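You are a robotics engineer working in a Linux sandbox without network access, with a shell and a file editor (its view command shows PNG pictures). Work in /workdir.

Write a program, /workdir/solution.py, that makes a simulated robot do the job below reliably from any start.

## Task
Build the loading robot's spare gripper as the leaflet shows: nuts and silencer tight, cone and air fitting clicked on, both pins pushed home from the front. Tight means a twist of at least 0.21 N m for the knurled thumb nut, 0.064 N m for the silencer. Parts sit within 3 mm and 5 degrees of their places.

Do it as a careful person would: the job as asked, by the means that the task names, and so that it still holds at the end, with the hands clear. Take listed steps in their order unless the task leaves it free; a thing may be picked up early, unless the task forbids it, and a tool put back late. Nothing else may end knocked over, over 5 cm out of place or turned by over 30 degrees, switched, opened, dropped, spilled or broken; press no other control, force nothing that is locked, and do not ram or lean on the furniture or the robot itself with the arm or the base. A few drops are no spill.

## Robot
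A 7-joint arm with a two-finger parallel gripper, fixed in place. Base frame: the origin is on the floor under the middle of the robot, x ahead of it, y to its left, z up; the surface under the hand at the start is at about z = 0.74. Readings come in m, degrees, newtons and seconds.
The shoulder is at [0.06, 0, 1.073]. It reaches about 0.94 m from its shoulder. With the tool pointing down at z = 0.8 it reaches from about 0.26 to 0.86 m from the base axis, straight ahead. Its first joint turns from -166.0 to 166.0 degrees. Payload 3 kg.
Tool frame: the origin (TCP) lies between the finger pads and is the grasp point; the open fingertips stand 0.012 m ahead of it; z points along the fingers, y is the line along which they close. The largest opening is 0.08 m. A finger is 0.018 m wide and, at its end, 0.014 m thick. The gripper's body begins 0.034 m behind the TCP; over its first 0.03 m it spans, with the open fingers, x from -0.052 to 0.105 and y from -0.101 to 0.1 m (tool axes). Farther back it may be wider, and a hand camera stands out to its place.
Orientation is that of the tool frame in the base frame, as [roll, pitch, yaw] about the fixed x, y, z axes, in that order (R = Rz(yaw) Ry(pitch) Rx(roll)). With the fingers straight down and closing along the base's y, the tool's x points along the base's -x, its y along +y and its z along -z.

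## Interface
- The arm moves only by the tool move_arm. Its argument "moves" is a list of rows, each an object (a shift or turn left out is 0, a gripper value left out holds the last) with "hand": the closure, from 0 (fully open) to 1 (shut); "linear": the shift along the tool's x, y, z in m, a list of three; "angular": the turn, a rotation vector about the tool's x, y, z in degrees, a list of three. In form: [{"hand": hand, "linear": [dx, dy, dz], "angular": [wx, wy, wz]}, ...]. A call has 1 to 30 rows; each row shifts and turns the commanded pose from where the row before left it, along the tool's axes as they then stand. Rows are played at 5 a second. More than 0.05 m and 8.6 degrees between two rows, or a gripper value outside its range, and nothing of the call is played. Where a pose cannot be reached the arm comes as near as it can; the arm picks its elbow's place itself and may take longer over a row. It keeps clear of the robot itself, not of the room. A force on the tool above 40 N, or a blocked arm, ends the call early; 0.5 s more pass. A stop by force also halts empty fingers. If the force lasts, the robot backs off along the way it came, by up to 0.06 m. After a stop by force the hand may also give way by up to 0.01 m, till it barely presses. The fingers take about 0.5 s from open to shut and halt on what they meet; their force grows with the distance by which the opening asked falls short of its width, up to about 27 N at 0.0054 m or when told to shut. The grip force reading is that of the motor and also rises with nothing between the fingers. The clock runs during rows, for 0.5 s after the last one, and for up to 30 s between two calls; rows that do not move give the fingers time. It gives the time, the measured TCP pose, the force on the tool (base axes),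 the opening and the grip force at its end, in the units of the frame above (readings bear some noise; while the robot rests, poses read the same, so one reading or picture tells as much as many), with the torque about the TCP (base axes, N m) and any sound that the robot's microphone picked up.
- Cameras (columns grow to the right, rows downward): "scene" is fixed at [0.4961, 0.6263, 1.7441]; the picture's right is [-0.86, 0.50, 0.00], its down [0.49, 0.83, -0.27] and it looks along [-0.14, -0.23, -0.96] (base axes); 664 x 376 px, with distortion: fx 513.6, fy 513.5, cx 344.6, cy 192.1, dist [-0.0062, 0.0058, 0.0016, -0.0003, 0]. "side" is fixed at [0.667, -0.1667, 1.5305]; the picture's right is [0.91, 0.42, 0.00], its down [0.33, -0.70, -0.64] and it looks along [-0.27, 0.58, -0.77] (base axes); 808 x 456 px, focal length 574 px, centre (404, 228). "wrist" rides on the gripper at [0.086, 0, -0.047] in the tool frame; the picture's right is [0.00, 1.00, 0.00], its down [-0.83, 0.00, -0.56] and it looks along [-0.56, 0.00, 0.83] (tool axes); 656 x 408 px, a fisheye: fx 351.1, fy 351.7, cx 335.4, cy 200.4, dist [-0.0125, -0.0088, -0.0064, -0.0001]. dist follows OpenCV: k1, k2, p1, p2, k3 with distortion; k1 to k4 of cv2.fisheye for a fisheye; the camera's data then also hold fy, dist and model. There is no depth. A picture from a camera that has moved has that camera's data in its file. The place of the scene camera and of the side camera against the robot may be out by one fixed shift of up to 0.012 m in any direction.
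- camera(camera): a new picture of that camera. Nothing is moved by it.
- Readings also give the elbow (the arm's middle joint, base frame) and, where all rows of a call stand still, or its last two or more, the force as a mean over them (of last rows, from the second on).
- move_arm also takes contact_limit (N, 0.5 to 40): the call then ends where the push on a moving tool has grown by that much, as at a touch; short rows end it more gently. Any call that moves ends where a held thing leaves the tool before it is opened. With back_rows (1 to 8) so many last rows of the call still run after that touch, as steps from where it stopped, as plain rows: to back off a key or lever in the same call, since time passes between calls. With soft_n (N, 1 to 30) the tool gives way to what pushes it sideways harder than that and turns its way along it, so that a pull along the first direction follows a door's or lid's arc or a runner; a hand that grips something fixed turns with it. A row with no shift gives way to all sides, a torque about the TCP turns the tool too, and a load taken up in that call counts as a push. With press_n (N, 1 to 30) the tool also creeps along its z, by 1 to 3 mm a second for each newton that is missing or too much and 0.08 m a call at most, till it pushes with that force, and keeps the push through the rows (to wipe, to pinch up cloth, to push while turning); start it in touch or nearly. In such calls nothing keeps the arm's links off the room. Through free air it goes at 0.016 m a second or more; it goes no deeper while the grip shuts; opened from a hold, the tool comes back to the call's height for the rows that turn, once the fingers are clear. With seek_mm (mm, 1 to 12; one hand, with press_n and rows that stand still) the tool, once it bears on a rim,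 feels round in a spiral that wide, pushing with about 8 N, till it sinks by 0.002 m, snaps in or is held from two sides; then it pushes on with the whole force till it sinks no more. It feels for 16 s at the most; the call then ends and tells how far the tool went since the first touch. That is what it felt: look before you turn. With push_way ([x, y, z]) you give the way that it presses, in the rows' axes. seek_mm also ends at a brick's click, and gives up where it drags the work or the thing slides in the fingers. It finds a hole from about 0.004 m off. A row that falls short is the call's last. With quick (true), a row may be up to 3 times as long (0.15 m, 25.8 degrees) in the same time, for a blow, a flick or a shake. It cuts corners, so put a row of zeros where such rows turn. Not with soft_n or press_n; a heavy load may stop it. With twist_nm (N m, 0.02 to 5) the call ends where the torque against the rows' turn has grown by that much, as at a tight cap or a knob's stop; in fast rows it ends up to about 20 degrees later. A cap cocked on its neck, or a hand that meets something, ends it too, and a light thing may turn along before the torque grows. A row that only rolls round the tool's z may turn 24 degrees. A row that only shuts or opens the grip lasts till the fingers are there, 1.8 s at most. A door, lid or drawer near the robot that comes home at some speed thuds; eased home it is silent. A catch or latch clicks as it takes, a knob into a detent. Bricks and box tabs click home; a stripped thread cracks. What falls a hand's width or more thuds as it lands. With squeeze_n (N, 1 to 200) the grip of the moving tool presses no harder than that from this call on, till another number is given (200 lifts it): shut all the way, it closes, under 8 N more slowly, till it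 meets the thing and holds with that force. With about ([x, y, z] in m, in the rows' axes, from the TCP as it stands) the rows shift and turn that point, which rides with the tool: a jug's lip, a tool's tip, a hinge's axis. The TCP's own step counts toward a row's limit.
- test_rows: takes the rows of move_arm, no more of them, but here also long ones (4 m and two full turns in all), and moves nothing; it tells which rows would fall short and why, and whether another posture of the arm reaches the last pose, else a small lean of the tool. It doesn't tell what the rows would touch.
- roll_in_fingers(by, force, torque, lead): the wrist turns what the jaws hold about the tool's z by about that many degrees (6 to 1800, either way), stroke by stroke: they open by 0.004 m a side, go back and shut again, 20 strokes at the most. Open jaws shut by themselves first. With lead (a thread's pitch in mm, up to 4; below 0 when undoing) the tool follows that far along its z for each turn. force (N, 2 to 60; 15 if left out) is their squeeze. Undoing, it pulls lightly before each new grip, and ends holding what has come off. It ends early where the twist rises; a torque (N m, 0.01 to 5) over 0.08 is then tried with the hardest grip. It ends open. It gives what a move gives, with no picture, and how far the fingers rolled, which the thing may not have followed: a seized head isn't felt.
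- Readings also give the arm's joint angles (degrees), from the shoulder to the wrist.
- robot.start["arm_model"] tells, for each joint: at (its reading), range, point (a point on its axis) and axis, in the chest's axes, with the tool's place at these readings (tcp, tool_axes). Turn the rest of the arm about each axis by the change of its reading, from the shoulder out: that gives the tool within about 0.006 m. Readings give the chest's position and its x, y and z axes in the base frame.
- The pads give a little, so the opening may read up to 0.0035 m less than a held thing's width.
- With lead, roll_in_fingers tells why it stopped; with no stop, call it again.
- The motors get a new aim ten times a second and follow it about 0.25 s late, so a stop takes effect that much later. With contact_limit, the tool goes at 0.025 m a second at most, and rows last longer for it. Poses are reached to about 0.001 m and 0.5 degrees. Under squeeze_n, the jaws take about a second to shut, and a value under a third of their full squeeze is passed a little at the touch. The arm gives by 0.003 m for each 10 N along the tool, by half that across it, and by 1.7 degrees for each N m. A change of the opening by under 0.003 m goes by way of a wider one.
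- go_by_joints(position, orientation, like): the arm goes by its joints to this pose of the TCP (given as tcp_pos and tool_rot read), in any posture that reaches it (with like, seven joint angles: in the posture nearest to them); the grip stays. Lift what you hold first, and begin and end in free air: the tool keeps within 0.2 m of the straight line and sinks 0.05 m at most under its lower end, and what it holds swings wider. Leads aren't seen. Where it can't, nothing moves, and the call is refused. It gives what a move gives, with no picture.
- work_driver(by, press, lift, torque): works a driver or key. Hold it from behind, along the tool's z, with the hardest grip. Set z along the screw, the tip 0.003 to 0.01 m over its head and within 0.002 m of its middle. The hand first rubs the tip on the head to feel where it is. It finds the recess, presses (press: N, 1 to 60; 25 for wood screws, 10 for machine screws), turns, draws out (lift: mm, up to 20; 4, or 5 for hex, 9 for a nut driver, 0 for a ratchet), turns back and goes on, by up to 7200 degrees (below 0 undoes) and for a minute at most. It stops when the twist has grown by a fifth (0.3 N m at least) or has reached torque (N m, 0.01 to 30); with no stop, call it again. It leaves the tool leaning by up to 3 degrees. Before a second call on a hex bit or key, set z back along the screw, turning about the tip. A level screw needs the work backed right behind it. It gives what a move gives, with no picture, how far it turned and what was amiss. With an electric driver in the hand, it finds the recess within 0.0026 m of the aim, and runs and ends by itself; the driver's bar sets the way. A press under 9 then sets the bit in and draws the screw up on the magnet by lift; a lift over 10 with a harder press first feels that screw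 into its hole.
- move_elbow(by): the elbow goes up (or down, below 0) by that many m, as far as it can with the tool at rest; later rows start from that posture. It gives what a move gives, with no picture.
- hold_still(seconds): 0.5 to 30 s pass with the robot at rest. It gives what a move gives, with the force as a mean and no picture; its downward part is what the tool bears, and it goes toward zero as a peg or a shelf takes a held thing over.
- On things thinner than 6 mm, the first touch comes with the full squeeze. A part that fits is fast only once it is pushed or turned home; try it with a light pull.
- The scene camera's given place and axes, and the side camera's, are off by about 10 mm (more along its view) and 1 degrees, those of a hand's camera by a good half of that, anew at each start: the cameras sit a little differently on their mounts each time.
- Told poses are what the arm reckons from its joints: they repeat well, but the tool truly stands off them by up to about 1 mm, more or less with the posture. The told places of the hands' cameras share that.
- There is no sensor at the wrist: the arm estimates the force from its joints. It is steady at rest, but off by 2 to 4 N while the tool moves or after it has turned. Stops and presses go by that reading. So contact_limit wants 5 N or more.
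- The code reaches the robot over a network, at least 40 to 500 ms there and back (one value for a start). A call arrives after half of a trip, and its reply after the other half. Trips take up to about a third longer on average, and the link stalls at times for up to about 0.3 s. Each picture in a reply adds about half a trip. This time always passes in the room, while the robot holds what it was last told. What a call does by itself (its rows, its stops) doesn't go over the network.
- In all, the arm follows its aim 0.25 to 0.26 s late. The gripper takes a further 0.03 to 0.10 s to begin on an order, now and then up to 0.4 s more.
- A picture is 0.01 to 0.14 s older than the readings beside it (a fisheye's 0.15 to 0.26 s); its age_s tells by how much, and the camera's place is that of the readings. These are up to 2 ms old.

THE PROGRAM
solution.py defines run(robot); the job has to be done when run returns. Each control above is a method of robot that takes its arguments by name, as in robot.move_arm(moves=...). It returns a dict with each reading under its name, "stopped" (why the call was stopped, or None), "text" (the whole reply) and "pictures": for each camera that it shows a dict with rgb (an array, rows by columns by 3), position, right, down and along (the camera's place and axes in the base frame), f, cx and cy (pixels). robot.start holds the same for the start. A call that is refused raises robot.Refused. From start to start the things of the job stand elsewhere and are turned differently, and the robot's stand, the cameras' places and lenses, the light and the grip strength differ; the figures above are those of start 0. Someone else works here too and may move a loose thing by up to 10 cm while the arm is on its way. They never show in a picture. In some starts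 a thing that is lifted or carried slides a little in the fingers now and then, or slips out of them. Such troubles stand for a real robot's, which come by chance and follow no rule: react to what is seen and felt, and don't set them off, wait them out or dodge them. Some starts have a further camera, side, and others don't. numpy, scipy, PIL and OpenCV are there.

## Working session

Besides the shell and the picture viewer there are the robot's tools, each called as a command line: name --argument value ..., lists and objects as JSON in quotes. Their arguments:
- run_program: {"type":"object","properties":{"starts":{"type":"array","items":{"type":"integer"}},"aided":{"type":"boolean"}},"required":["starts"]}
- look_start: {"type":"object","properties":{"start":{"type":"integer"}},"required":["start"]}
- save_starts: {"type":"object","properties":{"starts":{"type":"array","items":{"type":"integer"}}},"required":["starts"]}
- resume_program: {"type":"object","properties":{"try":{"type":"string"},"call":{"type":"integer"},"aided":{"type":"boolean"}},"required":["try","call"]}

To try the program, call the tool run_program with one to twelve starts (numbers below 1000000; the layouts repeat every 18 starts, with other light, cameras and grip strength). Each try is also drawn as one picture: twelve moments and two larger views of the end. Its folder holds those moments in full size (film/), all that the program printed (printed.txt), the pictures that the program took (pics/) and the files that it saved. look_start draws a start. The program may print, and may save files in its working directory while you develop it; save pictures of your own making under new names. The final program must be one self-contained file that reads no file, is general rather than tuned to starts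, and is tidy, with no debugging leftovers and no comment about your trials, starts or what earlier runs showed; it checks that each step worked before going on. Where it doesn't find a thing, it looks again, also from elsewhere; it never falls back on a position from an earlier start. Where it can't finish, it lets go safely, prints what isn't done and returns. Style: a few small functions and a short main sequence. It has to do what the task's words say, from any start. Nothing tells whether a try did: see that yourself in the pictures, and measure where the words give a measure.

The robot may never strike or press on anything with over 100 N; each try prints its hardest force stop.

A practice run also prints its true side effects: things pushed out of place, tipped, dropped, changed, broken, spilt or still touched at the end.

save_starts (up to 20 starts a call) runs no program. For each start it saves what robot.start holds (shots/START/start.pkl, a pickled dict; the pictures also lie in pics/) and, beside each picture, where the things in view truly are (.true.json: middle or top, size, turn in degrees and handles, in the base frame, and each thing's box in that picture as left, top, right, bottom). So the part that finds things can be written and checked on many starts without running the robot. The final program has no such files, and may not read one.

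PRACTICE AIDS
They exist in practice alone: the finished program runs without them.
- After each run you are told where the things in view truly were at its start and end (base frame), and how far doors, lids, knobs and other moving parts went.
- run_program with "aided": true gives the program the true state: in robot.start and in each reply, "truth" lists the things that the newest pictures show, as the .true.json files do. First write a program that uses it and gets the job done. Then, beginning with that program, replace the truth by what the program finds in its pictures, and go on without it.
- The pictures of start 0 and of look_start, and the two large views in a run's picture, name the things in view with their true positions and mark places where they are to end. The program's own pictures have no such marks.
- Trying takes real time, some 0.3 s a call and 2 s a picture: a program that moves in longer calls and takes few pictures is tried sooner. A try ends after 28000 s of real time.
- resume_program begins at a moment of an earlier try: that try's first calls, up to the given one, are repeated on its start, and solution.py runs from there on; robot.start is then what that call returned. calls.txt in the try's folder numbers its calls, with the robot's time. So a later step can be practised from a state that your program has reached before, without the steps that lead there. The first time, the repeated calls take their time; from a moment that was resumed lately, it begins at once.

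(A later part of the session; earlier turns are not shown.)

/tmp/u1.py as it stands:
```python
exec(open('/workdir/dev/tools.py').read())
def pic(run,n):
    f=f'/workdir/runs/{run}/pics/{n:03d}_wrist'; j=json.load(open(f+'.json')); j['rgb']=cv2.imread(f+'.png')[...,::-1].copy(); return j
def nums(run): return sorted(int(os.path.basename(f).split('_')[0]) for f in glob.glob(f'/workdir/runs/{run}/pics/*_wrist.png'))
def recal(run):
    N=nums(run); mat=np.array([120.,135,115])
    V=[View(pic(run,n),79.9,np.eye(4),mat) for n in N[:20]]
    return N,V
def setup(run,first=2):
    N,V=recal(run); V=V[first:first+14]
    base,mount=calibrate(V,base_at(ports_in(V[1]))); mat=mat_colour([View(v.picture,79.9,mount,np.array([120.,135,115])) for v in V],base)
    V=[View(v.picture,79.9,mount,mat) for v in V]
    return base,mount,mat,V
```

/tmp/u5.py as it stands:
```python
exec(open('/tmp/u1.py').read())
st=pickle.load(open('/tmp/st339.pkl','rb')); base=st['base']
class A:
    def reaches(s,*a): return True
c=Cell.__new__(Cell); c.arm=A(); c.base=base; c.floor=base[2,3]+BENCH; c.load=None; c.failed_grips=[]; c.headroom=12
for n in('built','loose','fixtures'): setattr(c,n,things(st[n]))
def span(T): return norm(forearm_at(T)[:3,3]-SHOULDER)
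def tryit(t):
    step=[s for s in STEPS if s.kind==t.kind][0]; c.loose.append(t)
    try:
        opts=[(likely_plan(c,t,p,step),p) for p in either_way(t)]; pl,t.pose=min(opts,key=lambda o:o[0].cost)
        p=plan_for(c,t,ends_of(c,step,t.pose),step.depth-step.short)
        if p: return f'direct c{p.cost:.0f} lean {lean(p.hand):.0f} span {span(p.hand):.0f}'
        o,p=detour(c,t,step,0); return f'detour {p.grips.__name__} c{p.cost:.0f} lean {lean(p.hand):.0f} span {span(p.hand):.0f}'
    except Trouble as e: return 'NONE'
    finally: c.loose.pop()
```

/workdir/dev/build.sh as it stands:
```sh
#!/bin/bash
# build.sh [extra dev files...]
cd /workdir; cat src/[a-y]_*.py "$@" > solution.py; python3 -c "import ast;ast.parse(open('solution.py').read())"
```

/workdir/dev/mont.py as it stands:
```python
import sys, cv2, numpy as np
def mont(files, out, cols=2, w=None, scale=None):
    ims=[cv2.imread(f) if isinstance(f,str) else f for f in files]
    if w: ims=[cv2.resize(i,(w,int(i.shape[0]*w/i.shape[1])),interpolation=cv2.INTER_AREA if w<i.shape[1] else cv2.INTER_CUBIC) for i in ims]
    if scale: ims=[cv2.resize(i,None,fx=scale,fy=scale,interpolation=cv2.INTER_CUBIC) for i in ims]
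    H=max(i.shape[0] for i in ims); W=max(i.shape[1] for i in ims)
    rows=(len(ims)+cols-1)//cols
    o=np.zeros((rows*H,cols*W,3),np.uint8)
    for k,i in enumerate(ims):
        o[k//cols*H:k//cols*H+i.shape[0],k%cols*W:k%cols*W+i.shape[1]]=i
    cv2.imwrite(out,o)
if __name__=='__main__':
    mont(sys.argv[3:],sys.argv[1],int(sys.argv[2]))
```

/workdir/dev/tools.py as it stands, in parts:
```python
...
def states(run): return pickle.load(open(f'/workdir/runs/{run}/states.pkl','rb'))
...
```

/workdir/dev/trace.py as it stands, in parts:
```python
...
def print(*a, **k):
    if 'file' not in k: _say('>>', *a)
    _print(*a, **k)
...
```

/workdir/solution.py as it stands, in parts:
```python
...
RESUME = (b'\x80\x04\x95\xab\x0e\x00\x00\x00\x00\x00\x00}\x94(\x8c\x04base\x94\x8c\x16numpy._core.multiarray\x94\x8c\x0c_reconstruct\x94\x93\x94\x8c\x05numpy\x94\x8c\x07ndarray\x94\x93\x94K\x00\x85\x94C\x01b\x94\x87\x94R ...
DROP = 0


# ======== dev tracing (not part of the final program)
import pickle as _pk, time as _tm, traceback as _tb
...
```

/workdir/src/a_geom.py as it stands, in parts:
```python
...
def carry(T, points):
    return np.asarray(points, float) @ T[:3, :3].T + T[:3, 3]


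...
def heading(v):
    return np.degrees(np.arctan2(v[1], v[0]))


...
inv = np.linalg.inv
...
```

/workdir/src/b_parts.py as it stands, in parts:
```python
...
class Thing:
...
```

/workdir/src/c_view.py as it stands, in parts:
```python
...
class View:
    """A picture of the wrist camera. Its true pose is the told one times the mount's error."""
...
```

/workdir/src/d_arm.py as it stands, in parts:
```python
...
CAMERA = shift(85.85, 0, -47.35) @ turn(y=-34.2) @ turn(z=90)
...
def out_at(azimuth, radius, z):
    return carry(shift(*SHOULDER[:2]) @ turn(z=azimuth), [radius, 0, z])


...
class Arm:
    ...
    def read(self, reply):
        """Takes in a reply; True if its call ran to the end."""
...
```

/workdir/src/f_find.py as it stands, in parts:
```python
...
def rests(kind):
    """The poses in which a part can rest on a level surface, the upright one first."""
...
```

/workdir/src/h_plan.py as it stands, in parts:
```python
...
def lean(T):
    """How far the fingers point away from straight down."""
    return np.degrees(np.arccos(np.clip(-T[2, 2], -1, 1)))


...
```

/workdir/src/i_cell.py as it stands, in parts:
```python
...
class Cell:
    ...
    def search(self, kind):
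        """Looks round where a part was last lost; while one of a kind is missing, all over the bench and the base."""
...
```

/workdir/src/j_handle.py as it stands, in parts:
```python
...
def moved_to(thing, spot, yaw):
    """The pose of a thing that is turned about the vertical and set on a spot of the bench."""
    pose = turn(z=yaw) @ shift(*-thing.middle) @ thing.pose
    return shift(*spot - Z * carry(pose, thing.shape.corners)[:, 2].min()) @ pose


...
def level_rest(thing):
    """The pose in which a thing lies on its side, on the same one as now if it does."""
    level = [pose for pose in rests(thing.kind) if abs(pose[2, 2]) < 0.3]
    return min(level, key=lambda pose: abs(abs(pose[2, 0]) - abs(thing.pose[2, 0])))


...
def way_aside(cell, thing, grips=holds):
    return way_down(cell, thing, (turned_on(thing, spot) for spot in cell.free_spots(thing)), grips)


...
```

resume_program --try "023_start339" --call 264

```text
start 339: the program ran to its end; ended at 548 s after 70 calls; force stops 0; side effects: none; picture: runs/024_start339/film.png
truly, at the start (base frame, m): seal collar middle [0.013, 0.541, 0.744], turned 179.0 degrees; cylinder barrel middle [0.241, 0.599, 0.769], turned -98.0 degrees; piston middle [0.183, 0.527, 0.796], turned -41.0 degrees; return spring middle [0.13, 0.482, 0.756], turned 53.0 degrees; gripper head middle [0.26, 0.291, 0.758], turned 114.0 degrees; rod bush middle [0.176, 0.432, 0.759], turned -29.0 degrees; gripper jaw middle [0.444, 0.547, 0.782], turned -36.0 degrees; lock pin middle [0.398, 0.205, 0.751], turned -119.0 degrees; jaw pad middle [0.617, 0.394, 0.757], turned 5.0 degrees; gripper jaw middle [0.541, 0.451, 0.782], turned -37.0 degrees; lock pin middle [0.466, 0.156, 0.756], turned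 -45.0 degrees; jaw pad middle [0.769, 0.324, 0.757], turned 5.0 degrees; drive cone middle [0.142, 0.56, 0.754], turned -58.0 degrees; knurled thumb nut middle [0.109, 0.527, 0.75], turned -45.0 degrees; knurled thumb nut middle [0.073, 0.603, 0.75], turned 123.0 degrees; air fitting middle [0.623, 0.287, 0.762], turned -51.0 degrees
truly, at the end (base frame, m): seal collar middle [0.378, 0.42, 0.776], turned 149.0 degrees; cylinder barrel middle [0.378, 0.421, 0.809], turned 102.0 degrees; piston middle [0.18, 0.524, 0.796], turned -37.0 degrees; return spring middle [0.13, 0.482, 0.756], turned 53.0 degrees; gripper head middle [0.26, 0.291, 0.758], turned 114.0 degrees; rod bush middle [0.176, 0.432, 0.759], turned -29.0 degrees; gripper jaw middle [0.444, 0.547, 0.782], turned -36.0 degrees; lock pin middle [0.398, 0.205, 0.751], turned -119.0 degrees; jaw pad middle [0.617, 0.394, 0.757], turned 5.0 degrees; gripper jaw middle [0.541, 0.451, 0.782], turned -37.0 degrees; lock pin middle [0.466, 0.156, 0.756], turned -45.0 degrees; jaw pad middle [0.769, 0.324, 0.757], turned 5.0 degrees; drive cone middle [0.142, 0.56, 0.754], turned -58.0 degrees; knurled thumb nut middle [0.109, 0.527, 0.75], turned -45.0 degrees; knurled thumb nut middle [0.073, 0.603, 0.75], turned 123.0 degrees; air fitting middle [0.298, 0.425, 0.781], turned 110.0 degrees
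The gripper is built.
```

```bash
cd /workdir; export OMP_NUM_THREADS=1; python3 - <<'E'
exec(open('/tmp/u1.py').read())
run='023_start336'; N=nums(run)
for first in range(1,7):
    try: base,mount,mat,V=setup(run,first); break
    except Exception as e: print(first,e)
C=[l.split() for l in open(f'/workdir/runs/{run}/calls.txt')]; cams=[int(l[0]) for l in C if l[3]=='camera']; N=N[len(N)-len(cams):]
rows=[]
for k,n in zip(cams,N):
    if 800<k<905:
        T=inv(base)@View(pic(run,n),40,mount,mat).told@inv(CAMERA); print(k,n,T[:3,3].round(),round(lean(T)),end=' | ')
print(); print(' '.join(f'{l[0]}:{l[1]}:{l[3][:4]}' for l in C[835:890]))
E
```

```text
803 860 [  31. -163.   92.] 30 | 809 867 [ -31. -177.   46.] 0 | 820 878 [ 31.   3. 240.] 55 | 828 886 [ 30. -17. 222.] 20 | 832 890 [ 203. -130.   46.] 0 | 834 892 [ 206. -162.   38.] 0 | 845 904 [ -35. -102.  199.] 32 | 855 914 [-31. -56. 186.] 20 | 857 916 [ 249. -158.   47.] 0 | 859 918 [ 249. -125.   40.] 0 | 870 929 [ 30. -55. 184.] 20 | 872 931 [-38. -55. 185.] 20 | 874 933 [167. -64. 212.] 12 | 876 935 [ 285. -223.  211.] 12 | 878 938 [377. -73. 211.] 12 | 880 940 [-352.  -99.  211.] 12 | 882 942 [-262.  -19.  211.] 12 | 884 944 [-115.   65.  210.] 12 | 886 946 [ 98. 104. 212.] 12 | 888 948 [316.  82. 211.] 12 | 890 950 [ 259. -111.  198.] 22 | 892 952 [  -9. -111.  199.] 22 | 894 954 [-253. -124.  198.] 22 | 896 956 [-404. -192.  199.] 22 | 900 960 [-40. -65. 204.] 5 | 902 962 [ 12. -96. 195.] 12 | 904 964 [-11.  14. 216.] 28 | 
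836:1425.2:move 837:1426.3:move 838:1427.4:move 839:1429.9:move 840:1431.0:move 841:1432.1:move 842:1433.4:move 843:1434.7:move 844:1440.8:move 845:1441.0:came 846:1443.7:move 847:1450.5:move 848:1452.7:move 849:1453.8:move 850:1455.2:move 851:1456.7:move 852:1458.7:move 853:1463.3:go_b 854:1465.6:move 855:1465.8:came 856:1472.6:move 857:1472.8:came 858:1477.2:move 859:1477.3:came 860:1481.2:test 861:1485.4:move 862:1486.3:move 863:1487.4:move 864:1489.5:move 865:1490.6:move 866:1491.9:move 867:1493.2:move 868:1494.3:move 869:1498.2:move 870:1498.4:came 871:1500.9:move 872:1501.1:came 873:1504.1:move 874:1504.3:came 875:1507.1:move 876:1507.3:came 877:1510.0:move 878:1510.2:came 879:1516.7:move 880:1516.9:came 881:1519.3:move 882:1519.6:came 883:1522.2:move 884:1522.4:came 885:1525.5:move 886:1525.7:came 887:1528.7:move 888:1528.9:came 889:1531.8:move 890:1532.0:came
```

```bash
cd /workdir; export OMP_NUM_THREADS=1; cat > /tmp/u6.py <<'E'
exec(open('/workdir/dev/tools.py').read())
import re
for d in sorted(glob.glob('/workdir/runs/0[012][0-9]_start*')):
    run=os.path.basename(d)
    if run<'011' or not os.path.exists(d+'/trace.txt') or not os.path.exists(d+'/states.pkl'): continue
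    T=open(d+'/trace.txt').read().split('\n'); LOG={int(l.split()[0][1:]):l for l in open(d+'/log.txt') if l[0]=='#'}
    try: base=next(iter(states(run).values()))['base']
    except Exception: continue
    for i,l in enumerate(T):
        m=re.search(r'>> .*the (\w+) slipped',l)
        if not m or any('DROP' in x for x in T[i-3:i]): continue
        k=int(l.split()[0][1:]); kind=m[1]
        kk=min([j for j in range(k-4,k+1) if j in LOG and 'gripper_width' in LOG[j] and float(re.search(r'gripper_width: ([\d.e-]+)',LOG[j])[1])<.0035] or [k])
        pos=lambda j: carry(inv(base),np.array(eval(re.search(r'tcp_pos: (\[.*?\])',LOG[j])[1]))*1000)+[0,0,32]
        prev=max(j for j in LOG if j<kk and 'tcp_pos' in LOG[j])
        found=next((re.search(kind+r'\[.*?\](z\S+)?',x)[0] for x in T[i:i+25] if 'stock' in x and re.search(kind+r'\[',x)),None)
        row=re.search(r'stopped in row (\d+)',LOG[kk]); n=re.search(r'n=(\d+)',LOG[kk])[1]
        print(run,kind,'from',pos(prev).round().astype(int),'at',pos(kk).round().astype(int),'row',row and row[1],'/',n,'->',found)
E
python3 /tmp/u6.py
```

```text
012_start32 pin from [  60 -200   16] at [  59 -200   35] row None / 3 -> pin[94, -184, -25]z0.0
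014_start36 bush from [-165   54   34] at [-165   54   54] row None / 3 -> bush[-168, 51, -13]
014_start40 pin from [ 190 -159   45] at [  79 -119  170] row 10 / 12 -> pin[94, -130, -25]z0.0
014_start43 head from [  14 -167   52] at [   1 -115  162] row 8 / 13 -> head[34, -180, -14]
014_start43 nut from [-236    9   20] at [-237    8   40] row None / 3 -> nut[-235, 5, -22]
014_start50 head from [-175  -74   52] at [-118  -45  177] row 9 / 13 -> head[-163, -93, -14]
014_start51 bush from [-150 -135   34] at [-150 -135   54] row None / 3 -> bush[-151, -136, -13]
015_start117 fitting from [ 368 -137   19] at [ 367 -138   38] row None / 3 -> fitting[364, -127, -24]z0.0
015_start121 silencer from [377 177  35] at [372  37  74] row 10 / 15 -> silencer[392, 97, -23]z-0.1
015_start121 bush from [-277  -51   54] at [  0   1 219] row None / 15 -> None
015_start124 head from [ -98 -167   53] at [-57 -70 197] row 9 / 12 -> head[-65, -138, -14]
015_start124 pad from [ 32 135  51] at [ 32  98 149] row 10 / 23 -> None
015_start125 piston from [-180 -115  118] at [-53 -33 246] row 10 / 12 -> piston[-341, 48, -19]z-0.1
015_start125 piston from [  2  11 115] at [  2  11 110] row 4 / 7 -> piston[7, -163, -19]z-0.1
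016_start203 nut from [-313 -144   20] at [-313 -145   40] row None / 3 -> nut[-312, -144, -22]
016_start205 collar from [-399  -25   35] at [-215  -11   93] row 11 / 19 -> collar[-341, -22, -28]
016_start205 bush from [-216  -28  107] at [-215  -28   49] row 17 / 22 -> bush[-193, -46, -20]z-0.0
016_start205 bush from [-200  -58   38] at [-214  -55   58] row 20 / 24 -> bush[-117, -124, -20]z-0.0
016_start205 jaw from [389 -68  39] at [ 70  -4 231] row 30 / 30 -> jaw[188, -88, -20]z-0.1
016_start207 fitting from [291 115  36] at [353 -72  76] row 10 / 12 -> fitting[321, -98, -24]z0.0
016_start207 jaw from [-31   0 235] at [-31   1 213] row 13 / 18 -> jaw[133, -90, -27]z-0.0
016_start211 silencer from [336 142  35] at [343  75  62] row 7 / 15 -> silencer[417, 122, -23]z-0.1
016_start211 silencer from [380 -98  37] at [316 -88  69] row 9 / 28 -> silencer[301, -94, -23]z-0.2
018_start216 jaw from [ 21 142  93] at [-24  20 272] row 18 / 19 -> jaw[34, 103, -28]z-0.0
018_start220 silencer from [350  75  54] at [ 67 -50 125] row 30 / 30 -> silencer[149, -18, -23]z-0.2
018_start220 silencer from [149 -19  36] at [140 -37 147] row 7 / 27 -> silencer[169, 26, -23]z-0.2
018_start222 silencer from [350  76  53] at [160 -10 140] row 20 / 29 -> silencer[251, 12, -23]z-0.2
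018_start222 bush from [ -75 -170   39] at [ -75 -169   39] row None / 2 -> bush[-75, -172, -20]z-0.0
018_start222 jaw from [ 42 125  37] at [-202  -54   54] row None / 20 -> jaw[-161, -59, -27]z-0.0
018_start223 silencer from [350  75  53] at [145 -14 147] row 24 / 30 -> silencer[190, 5, -13]
018_start223 collar from [-196 -100  115] at [-142   70   95] row None / 9 -> collar[-196, -5, -28]
018_start225 fitting from [291 115  18] at [291 116  39] row None / 3 -> fitting[283, 110, -24]z0.0
018_start225 fitting from [ 356 -139   38] at [ 268 -122   70] row 7 / 18 -> fitting[347, -103, -24]z0.0
019_start230 silencer from [360 -50  44] at [240 -52 133] row 13 / 27 -> silencer[356, -64, -23]z-0.1
019_start230 piston from [-195  119  119] at [-131   81  202] row 8 / 13 -> piston[-199, 122, 24]
019_start230 pin from [-230   53   17] at [-230   53   37] row None / 3 -> pin[-211, 26, -25]z0.0
019_start231 collar from [-343 -174   35] at [ -1  -1 161] row 17 / 17 -> collar[44, 47, -9]z-0.6
019_start234 pad from [138  27  45] at [134  26 166] row None / 5 -> pad[141, 27, -19]z0.1
019_start237 fitting from [288  91  52] at [174  45 125] row 9 / 18 -> fitting[299, 135, -24]z0.0
019_start240 head from [-135 -151   53] at [-90 -88 150] row 7 / 12 -> head[-112, -159, -14]
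019_start240 head from [-138 -155   52] at [-70 -58 211] row 10 / 13 -> head[-82, -109, -14]
020_start300 nut from [-229  -54   40] at [-138  -21  151] row 11 / 14 -> nut[-259, -25, -22]z-1.0
020_start300 pad from [227 -20  48] at [146 -14 199] row 9 / 16 -> pad[181, 20, -24]z0.0
020_start300 pad from [180  20  37] at [360 -49  41] row 12 / 12 -> pad[322, -36, -24]z-0.0
020_start303 nut from [-345  -87   40] at [-79   1 178] row 15 / 15 -> nut[-244, 204, -22]
020_start303 nut from [-243  201   20] at [-243  201   40] row None / 3 -> nut[-248, 202, -22]
020_start307 pad from [ 90 128  47] at [ 69  82 225] row 9 / 15 -> pad[114, 183, -24]z0.0
020_start308 pin from [ 249 -159   25] at [ 249 -159   45] row None / 3 -> pin[250, -124, -16]z0.0
020_start309 nut from [-259 -143   40] at [-72 -63 178] row 11 / 16 -> nut[-159, -158, -22]z-1.0
```

```bash
cd /workdir; P=runs/023_start336/pics; python3 dev/mont.py /tmp/a.png 2 $P/916_wrist.png $P/918_wrist.png $P/929_wrist.png $P/935_wrist.png
```

```text
(no output)
```

View /tmp/a.png

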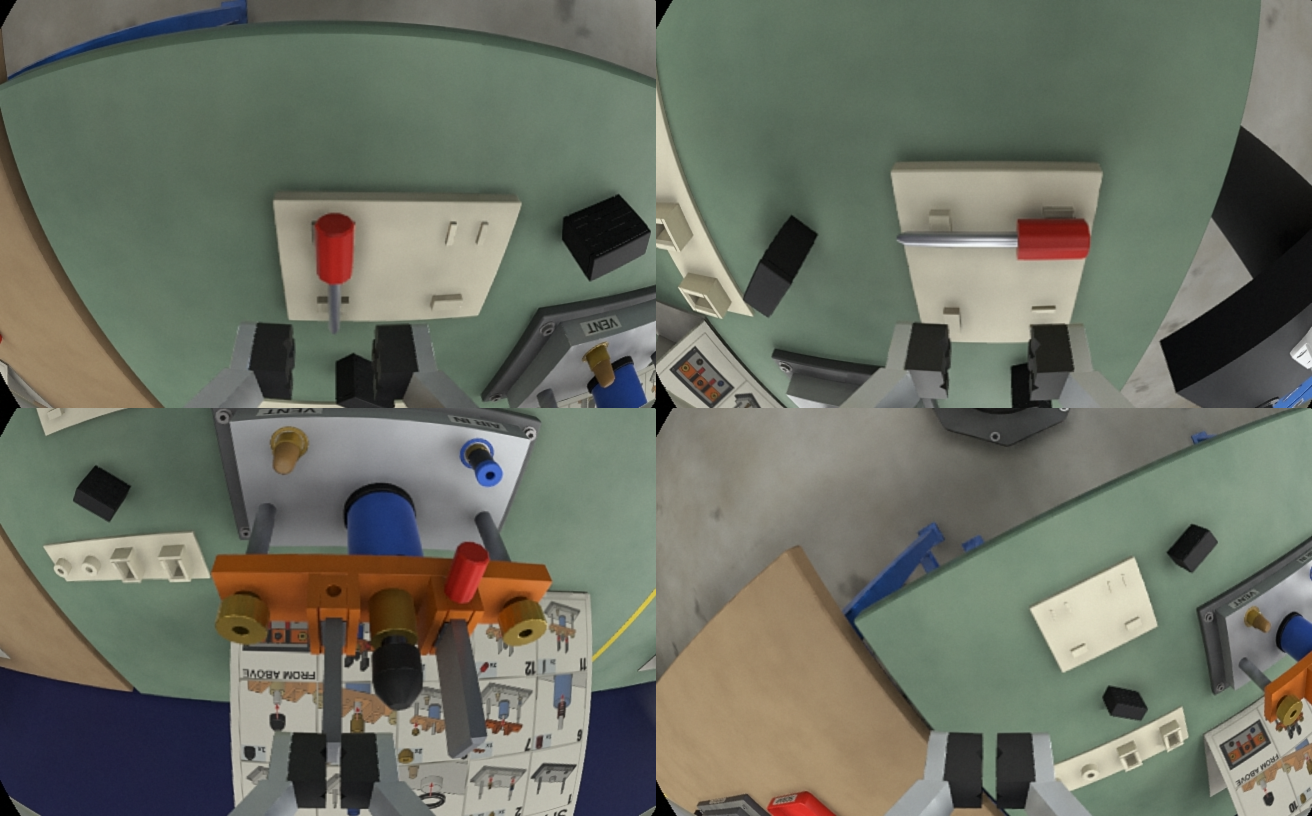

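```bash
cd /workdir; export OMP_NUM_THREADS=1; timeout 500 python3 - <<'E'
exec(open('/tmp/u5.py').read())
for kind in ('silencer','collar','barrel','piston','nut','bush','cone','jaw','pin','pad','spring'):
    out=[]
    for r in (850,885):
        for yaw in (0,45,90,180):
            rest=rests(kind)[0] if kind=='collar' else level_rest(Thing(kind,np.eye(4)))
            t=Thing(kind,rest); spot=out_at(78,r,c.floor)
            t.pose=moved_to(t,spot,78+yaw-heading(rest[:3,2]))
            s=tryit(t); out.append('-' if s=='NONE' else s.split(' c')[0].replace('direct','D').replace('detour ','')[:5])
        out.append('|')
    print(f'{kind:9s}',*out,round(time.process_time()),flush=True)
E
```

```text
(no output)
```

```bash
cd /workdir; export OMP_NUM_THREADS=1; cat > /tmp/u7.py <<'E'
exec(open('/tmp/u5.py').read())
import signal
class TO(Exception): pass
def h(*a): raise TO()
signal.signal(signal.SIGALRM,h)
for kind in sys.argv[1:]:
    out=[]
    for r in (850,885):
        for yaw in (0,90,180):
            rest=rests(kind)[0] if kind=='collar' else level_rest(Thing(kind,np.eye(4)))
            t=Thing(kind,rest); spot=out_at(78,r,c.floor)
            t.pose=moved_to(t,spot,78+yaw-heading(rest[:3,2])); t0=time.process_time()
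            signal.alarm(5)
            try: s=tryit(t)
            except TO:
                signal.alarm(0); c.loose.append(t); a=way_aside(c,t); c.loose.pop(); s='slow'+('+' if a else '-')
            signal.alarm(0)
            out.append(('-' if s=='NONE' else s.split(' c')[0].replace('direct','D').replace('detour ','')[:5])+f'({time.process_time()-t0:.0f})')
        out.append('|')
    print(f'{kind:9s}',*out,flush=True)
E
(timeout 200 python3 /tmp/u7.py silencer collar barrel piston nut > /tmp/o1 2>&1 &  timeout 200 python3 /tmp/u7.py bush cone pin pad spring > /tmp/o2 2>&1; wait); cat /tmp/o1 /tmp/o2
```

```text
silencer  slow+(6) pinch(4) slow+(6) | slow+(5) slow-(8) slow+(5) |
collar    slow+(5) slow+(5) slow+(5) | slow+(5) slow+(5) slow+(5) |
barrel    holds(3) pinch(1) holds(3) | D(0) pinch(1) D(0) |
piston    holds(3) pinch(2) D(0) | holds(3) -(5) D(0) |
nut       holds(4) pinch(2) D(1) | -(5) -(5) D(0) |
bush      holds(5) pinch(2) D(1) | slow-(7) slow-(7) D(1) |
cone      holds(4) pinch(2) D(0) | slow+(5) slow-(6) D(0) |
pin       D(1) pinch(5) D(1) | D(1) slow-(9) D(1) |
pad       slow+(6) pinch(4) D(1) | slow+(5) slow-(9) D(1) |
spring    D(1) pinch(2) D(1) | D(0) slow-(7) D(0) |
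```

```bash
cd /workdir; export OMP_NUM_THREADS=1; dev/build.sh; awk 'length>120' solution.py; grep -c "RESUME\|_say" solution.py; diff -r bak/src_023 src; timeout 250 python3 dev/fake.py 6 2>&1 | tail -2; mkdir -p bak/src_025; cp src/*.py bak/src_025/; cp solution.py bak/solution_025.py
```

```text
0
diff -r bak/src_023/j_handle.py src/j_handle.py
115,116c115,118
<     """A picture of a loose part from over a pose of the hand."""
<     view = cell.look_from(hand_at(within(hand[:3, 3], 310, 765) + 55 * Z, yaw_of(hand)))
---
>     """A picture of a loose part from over a pose of the hand, leaning out toward it where that is far away."""
>     point = within(hand[:3, 3], 310, np.inf)
>     leant = turn(*0.22 * np.cross(point - within(point, 310, 765), Z))
>     view = cell.look_from(shift(*point) @ leant @ hand_at(55 * Z, yaw_of(hand)))
The gripper is built.
6 calls 505 t 960 cpu 46
```

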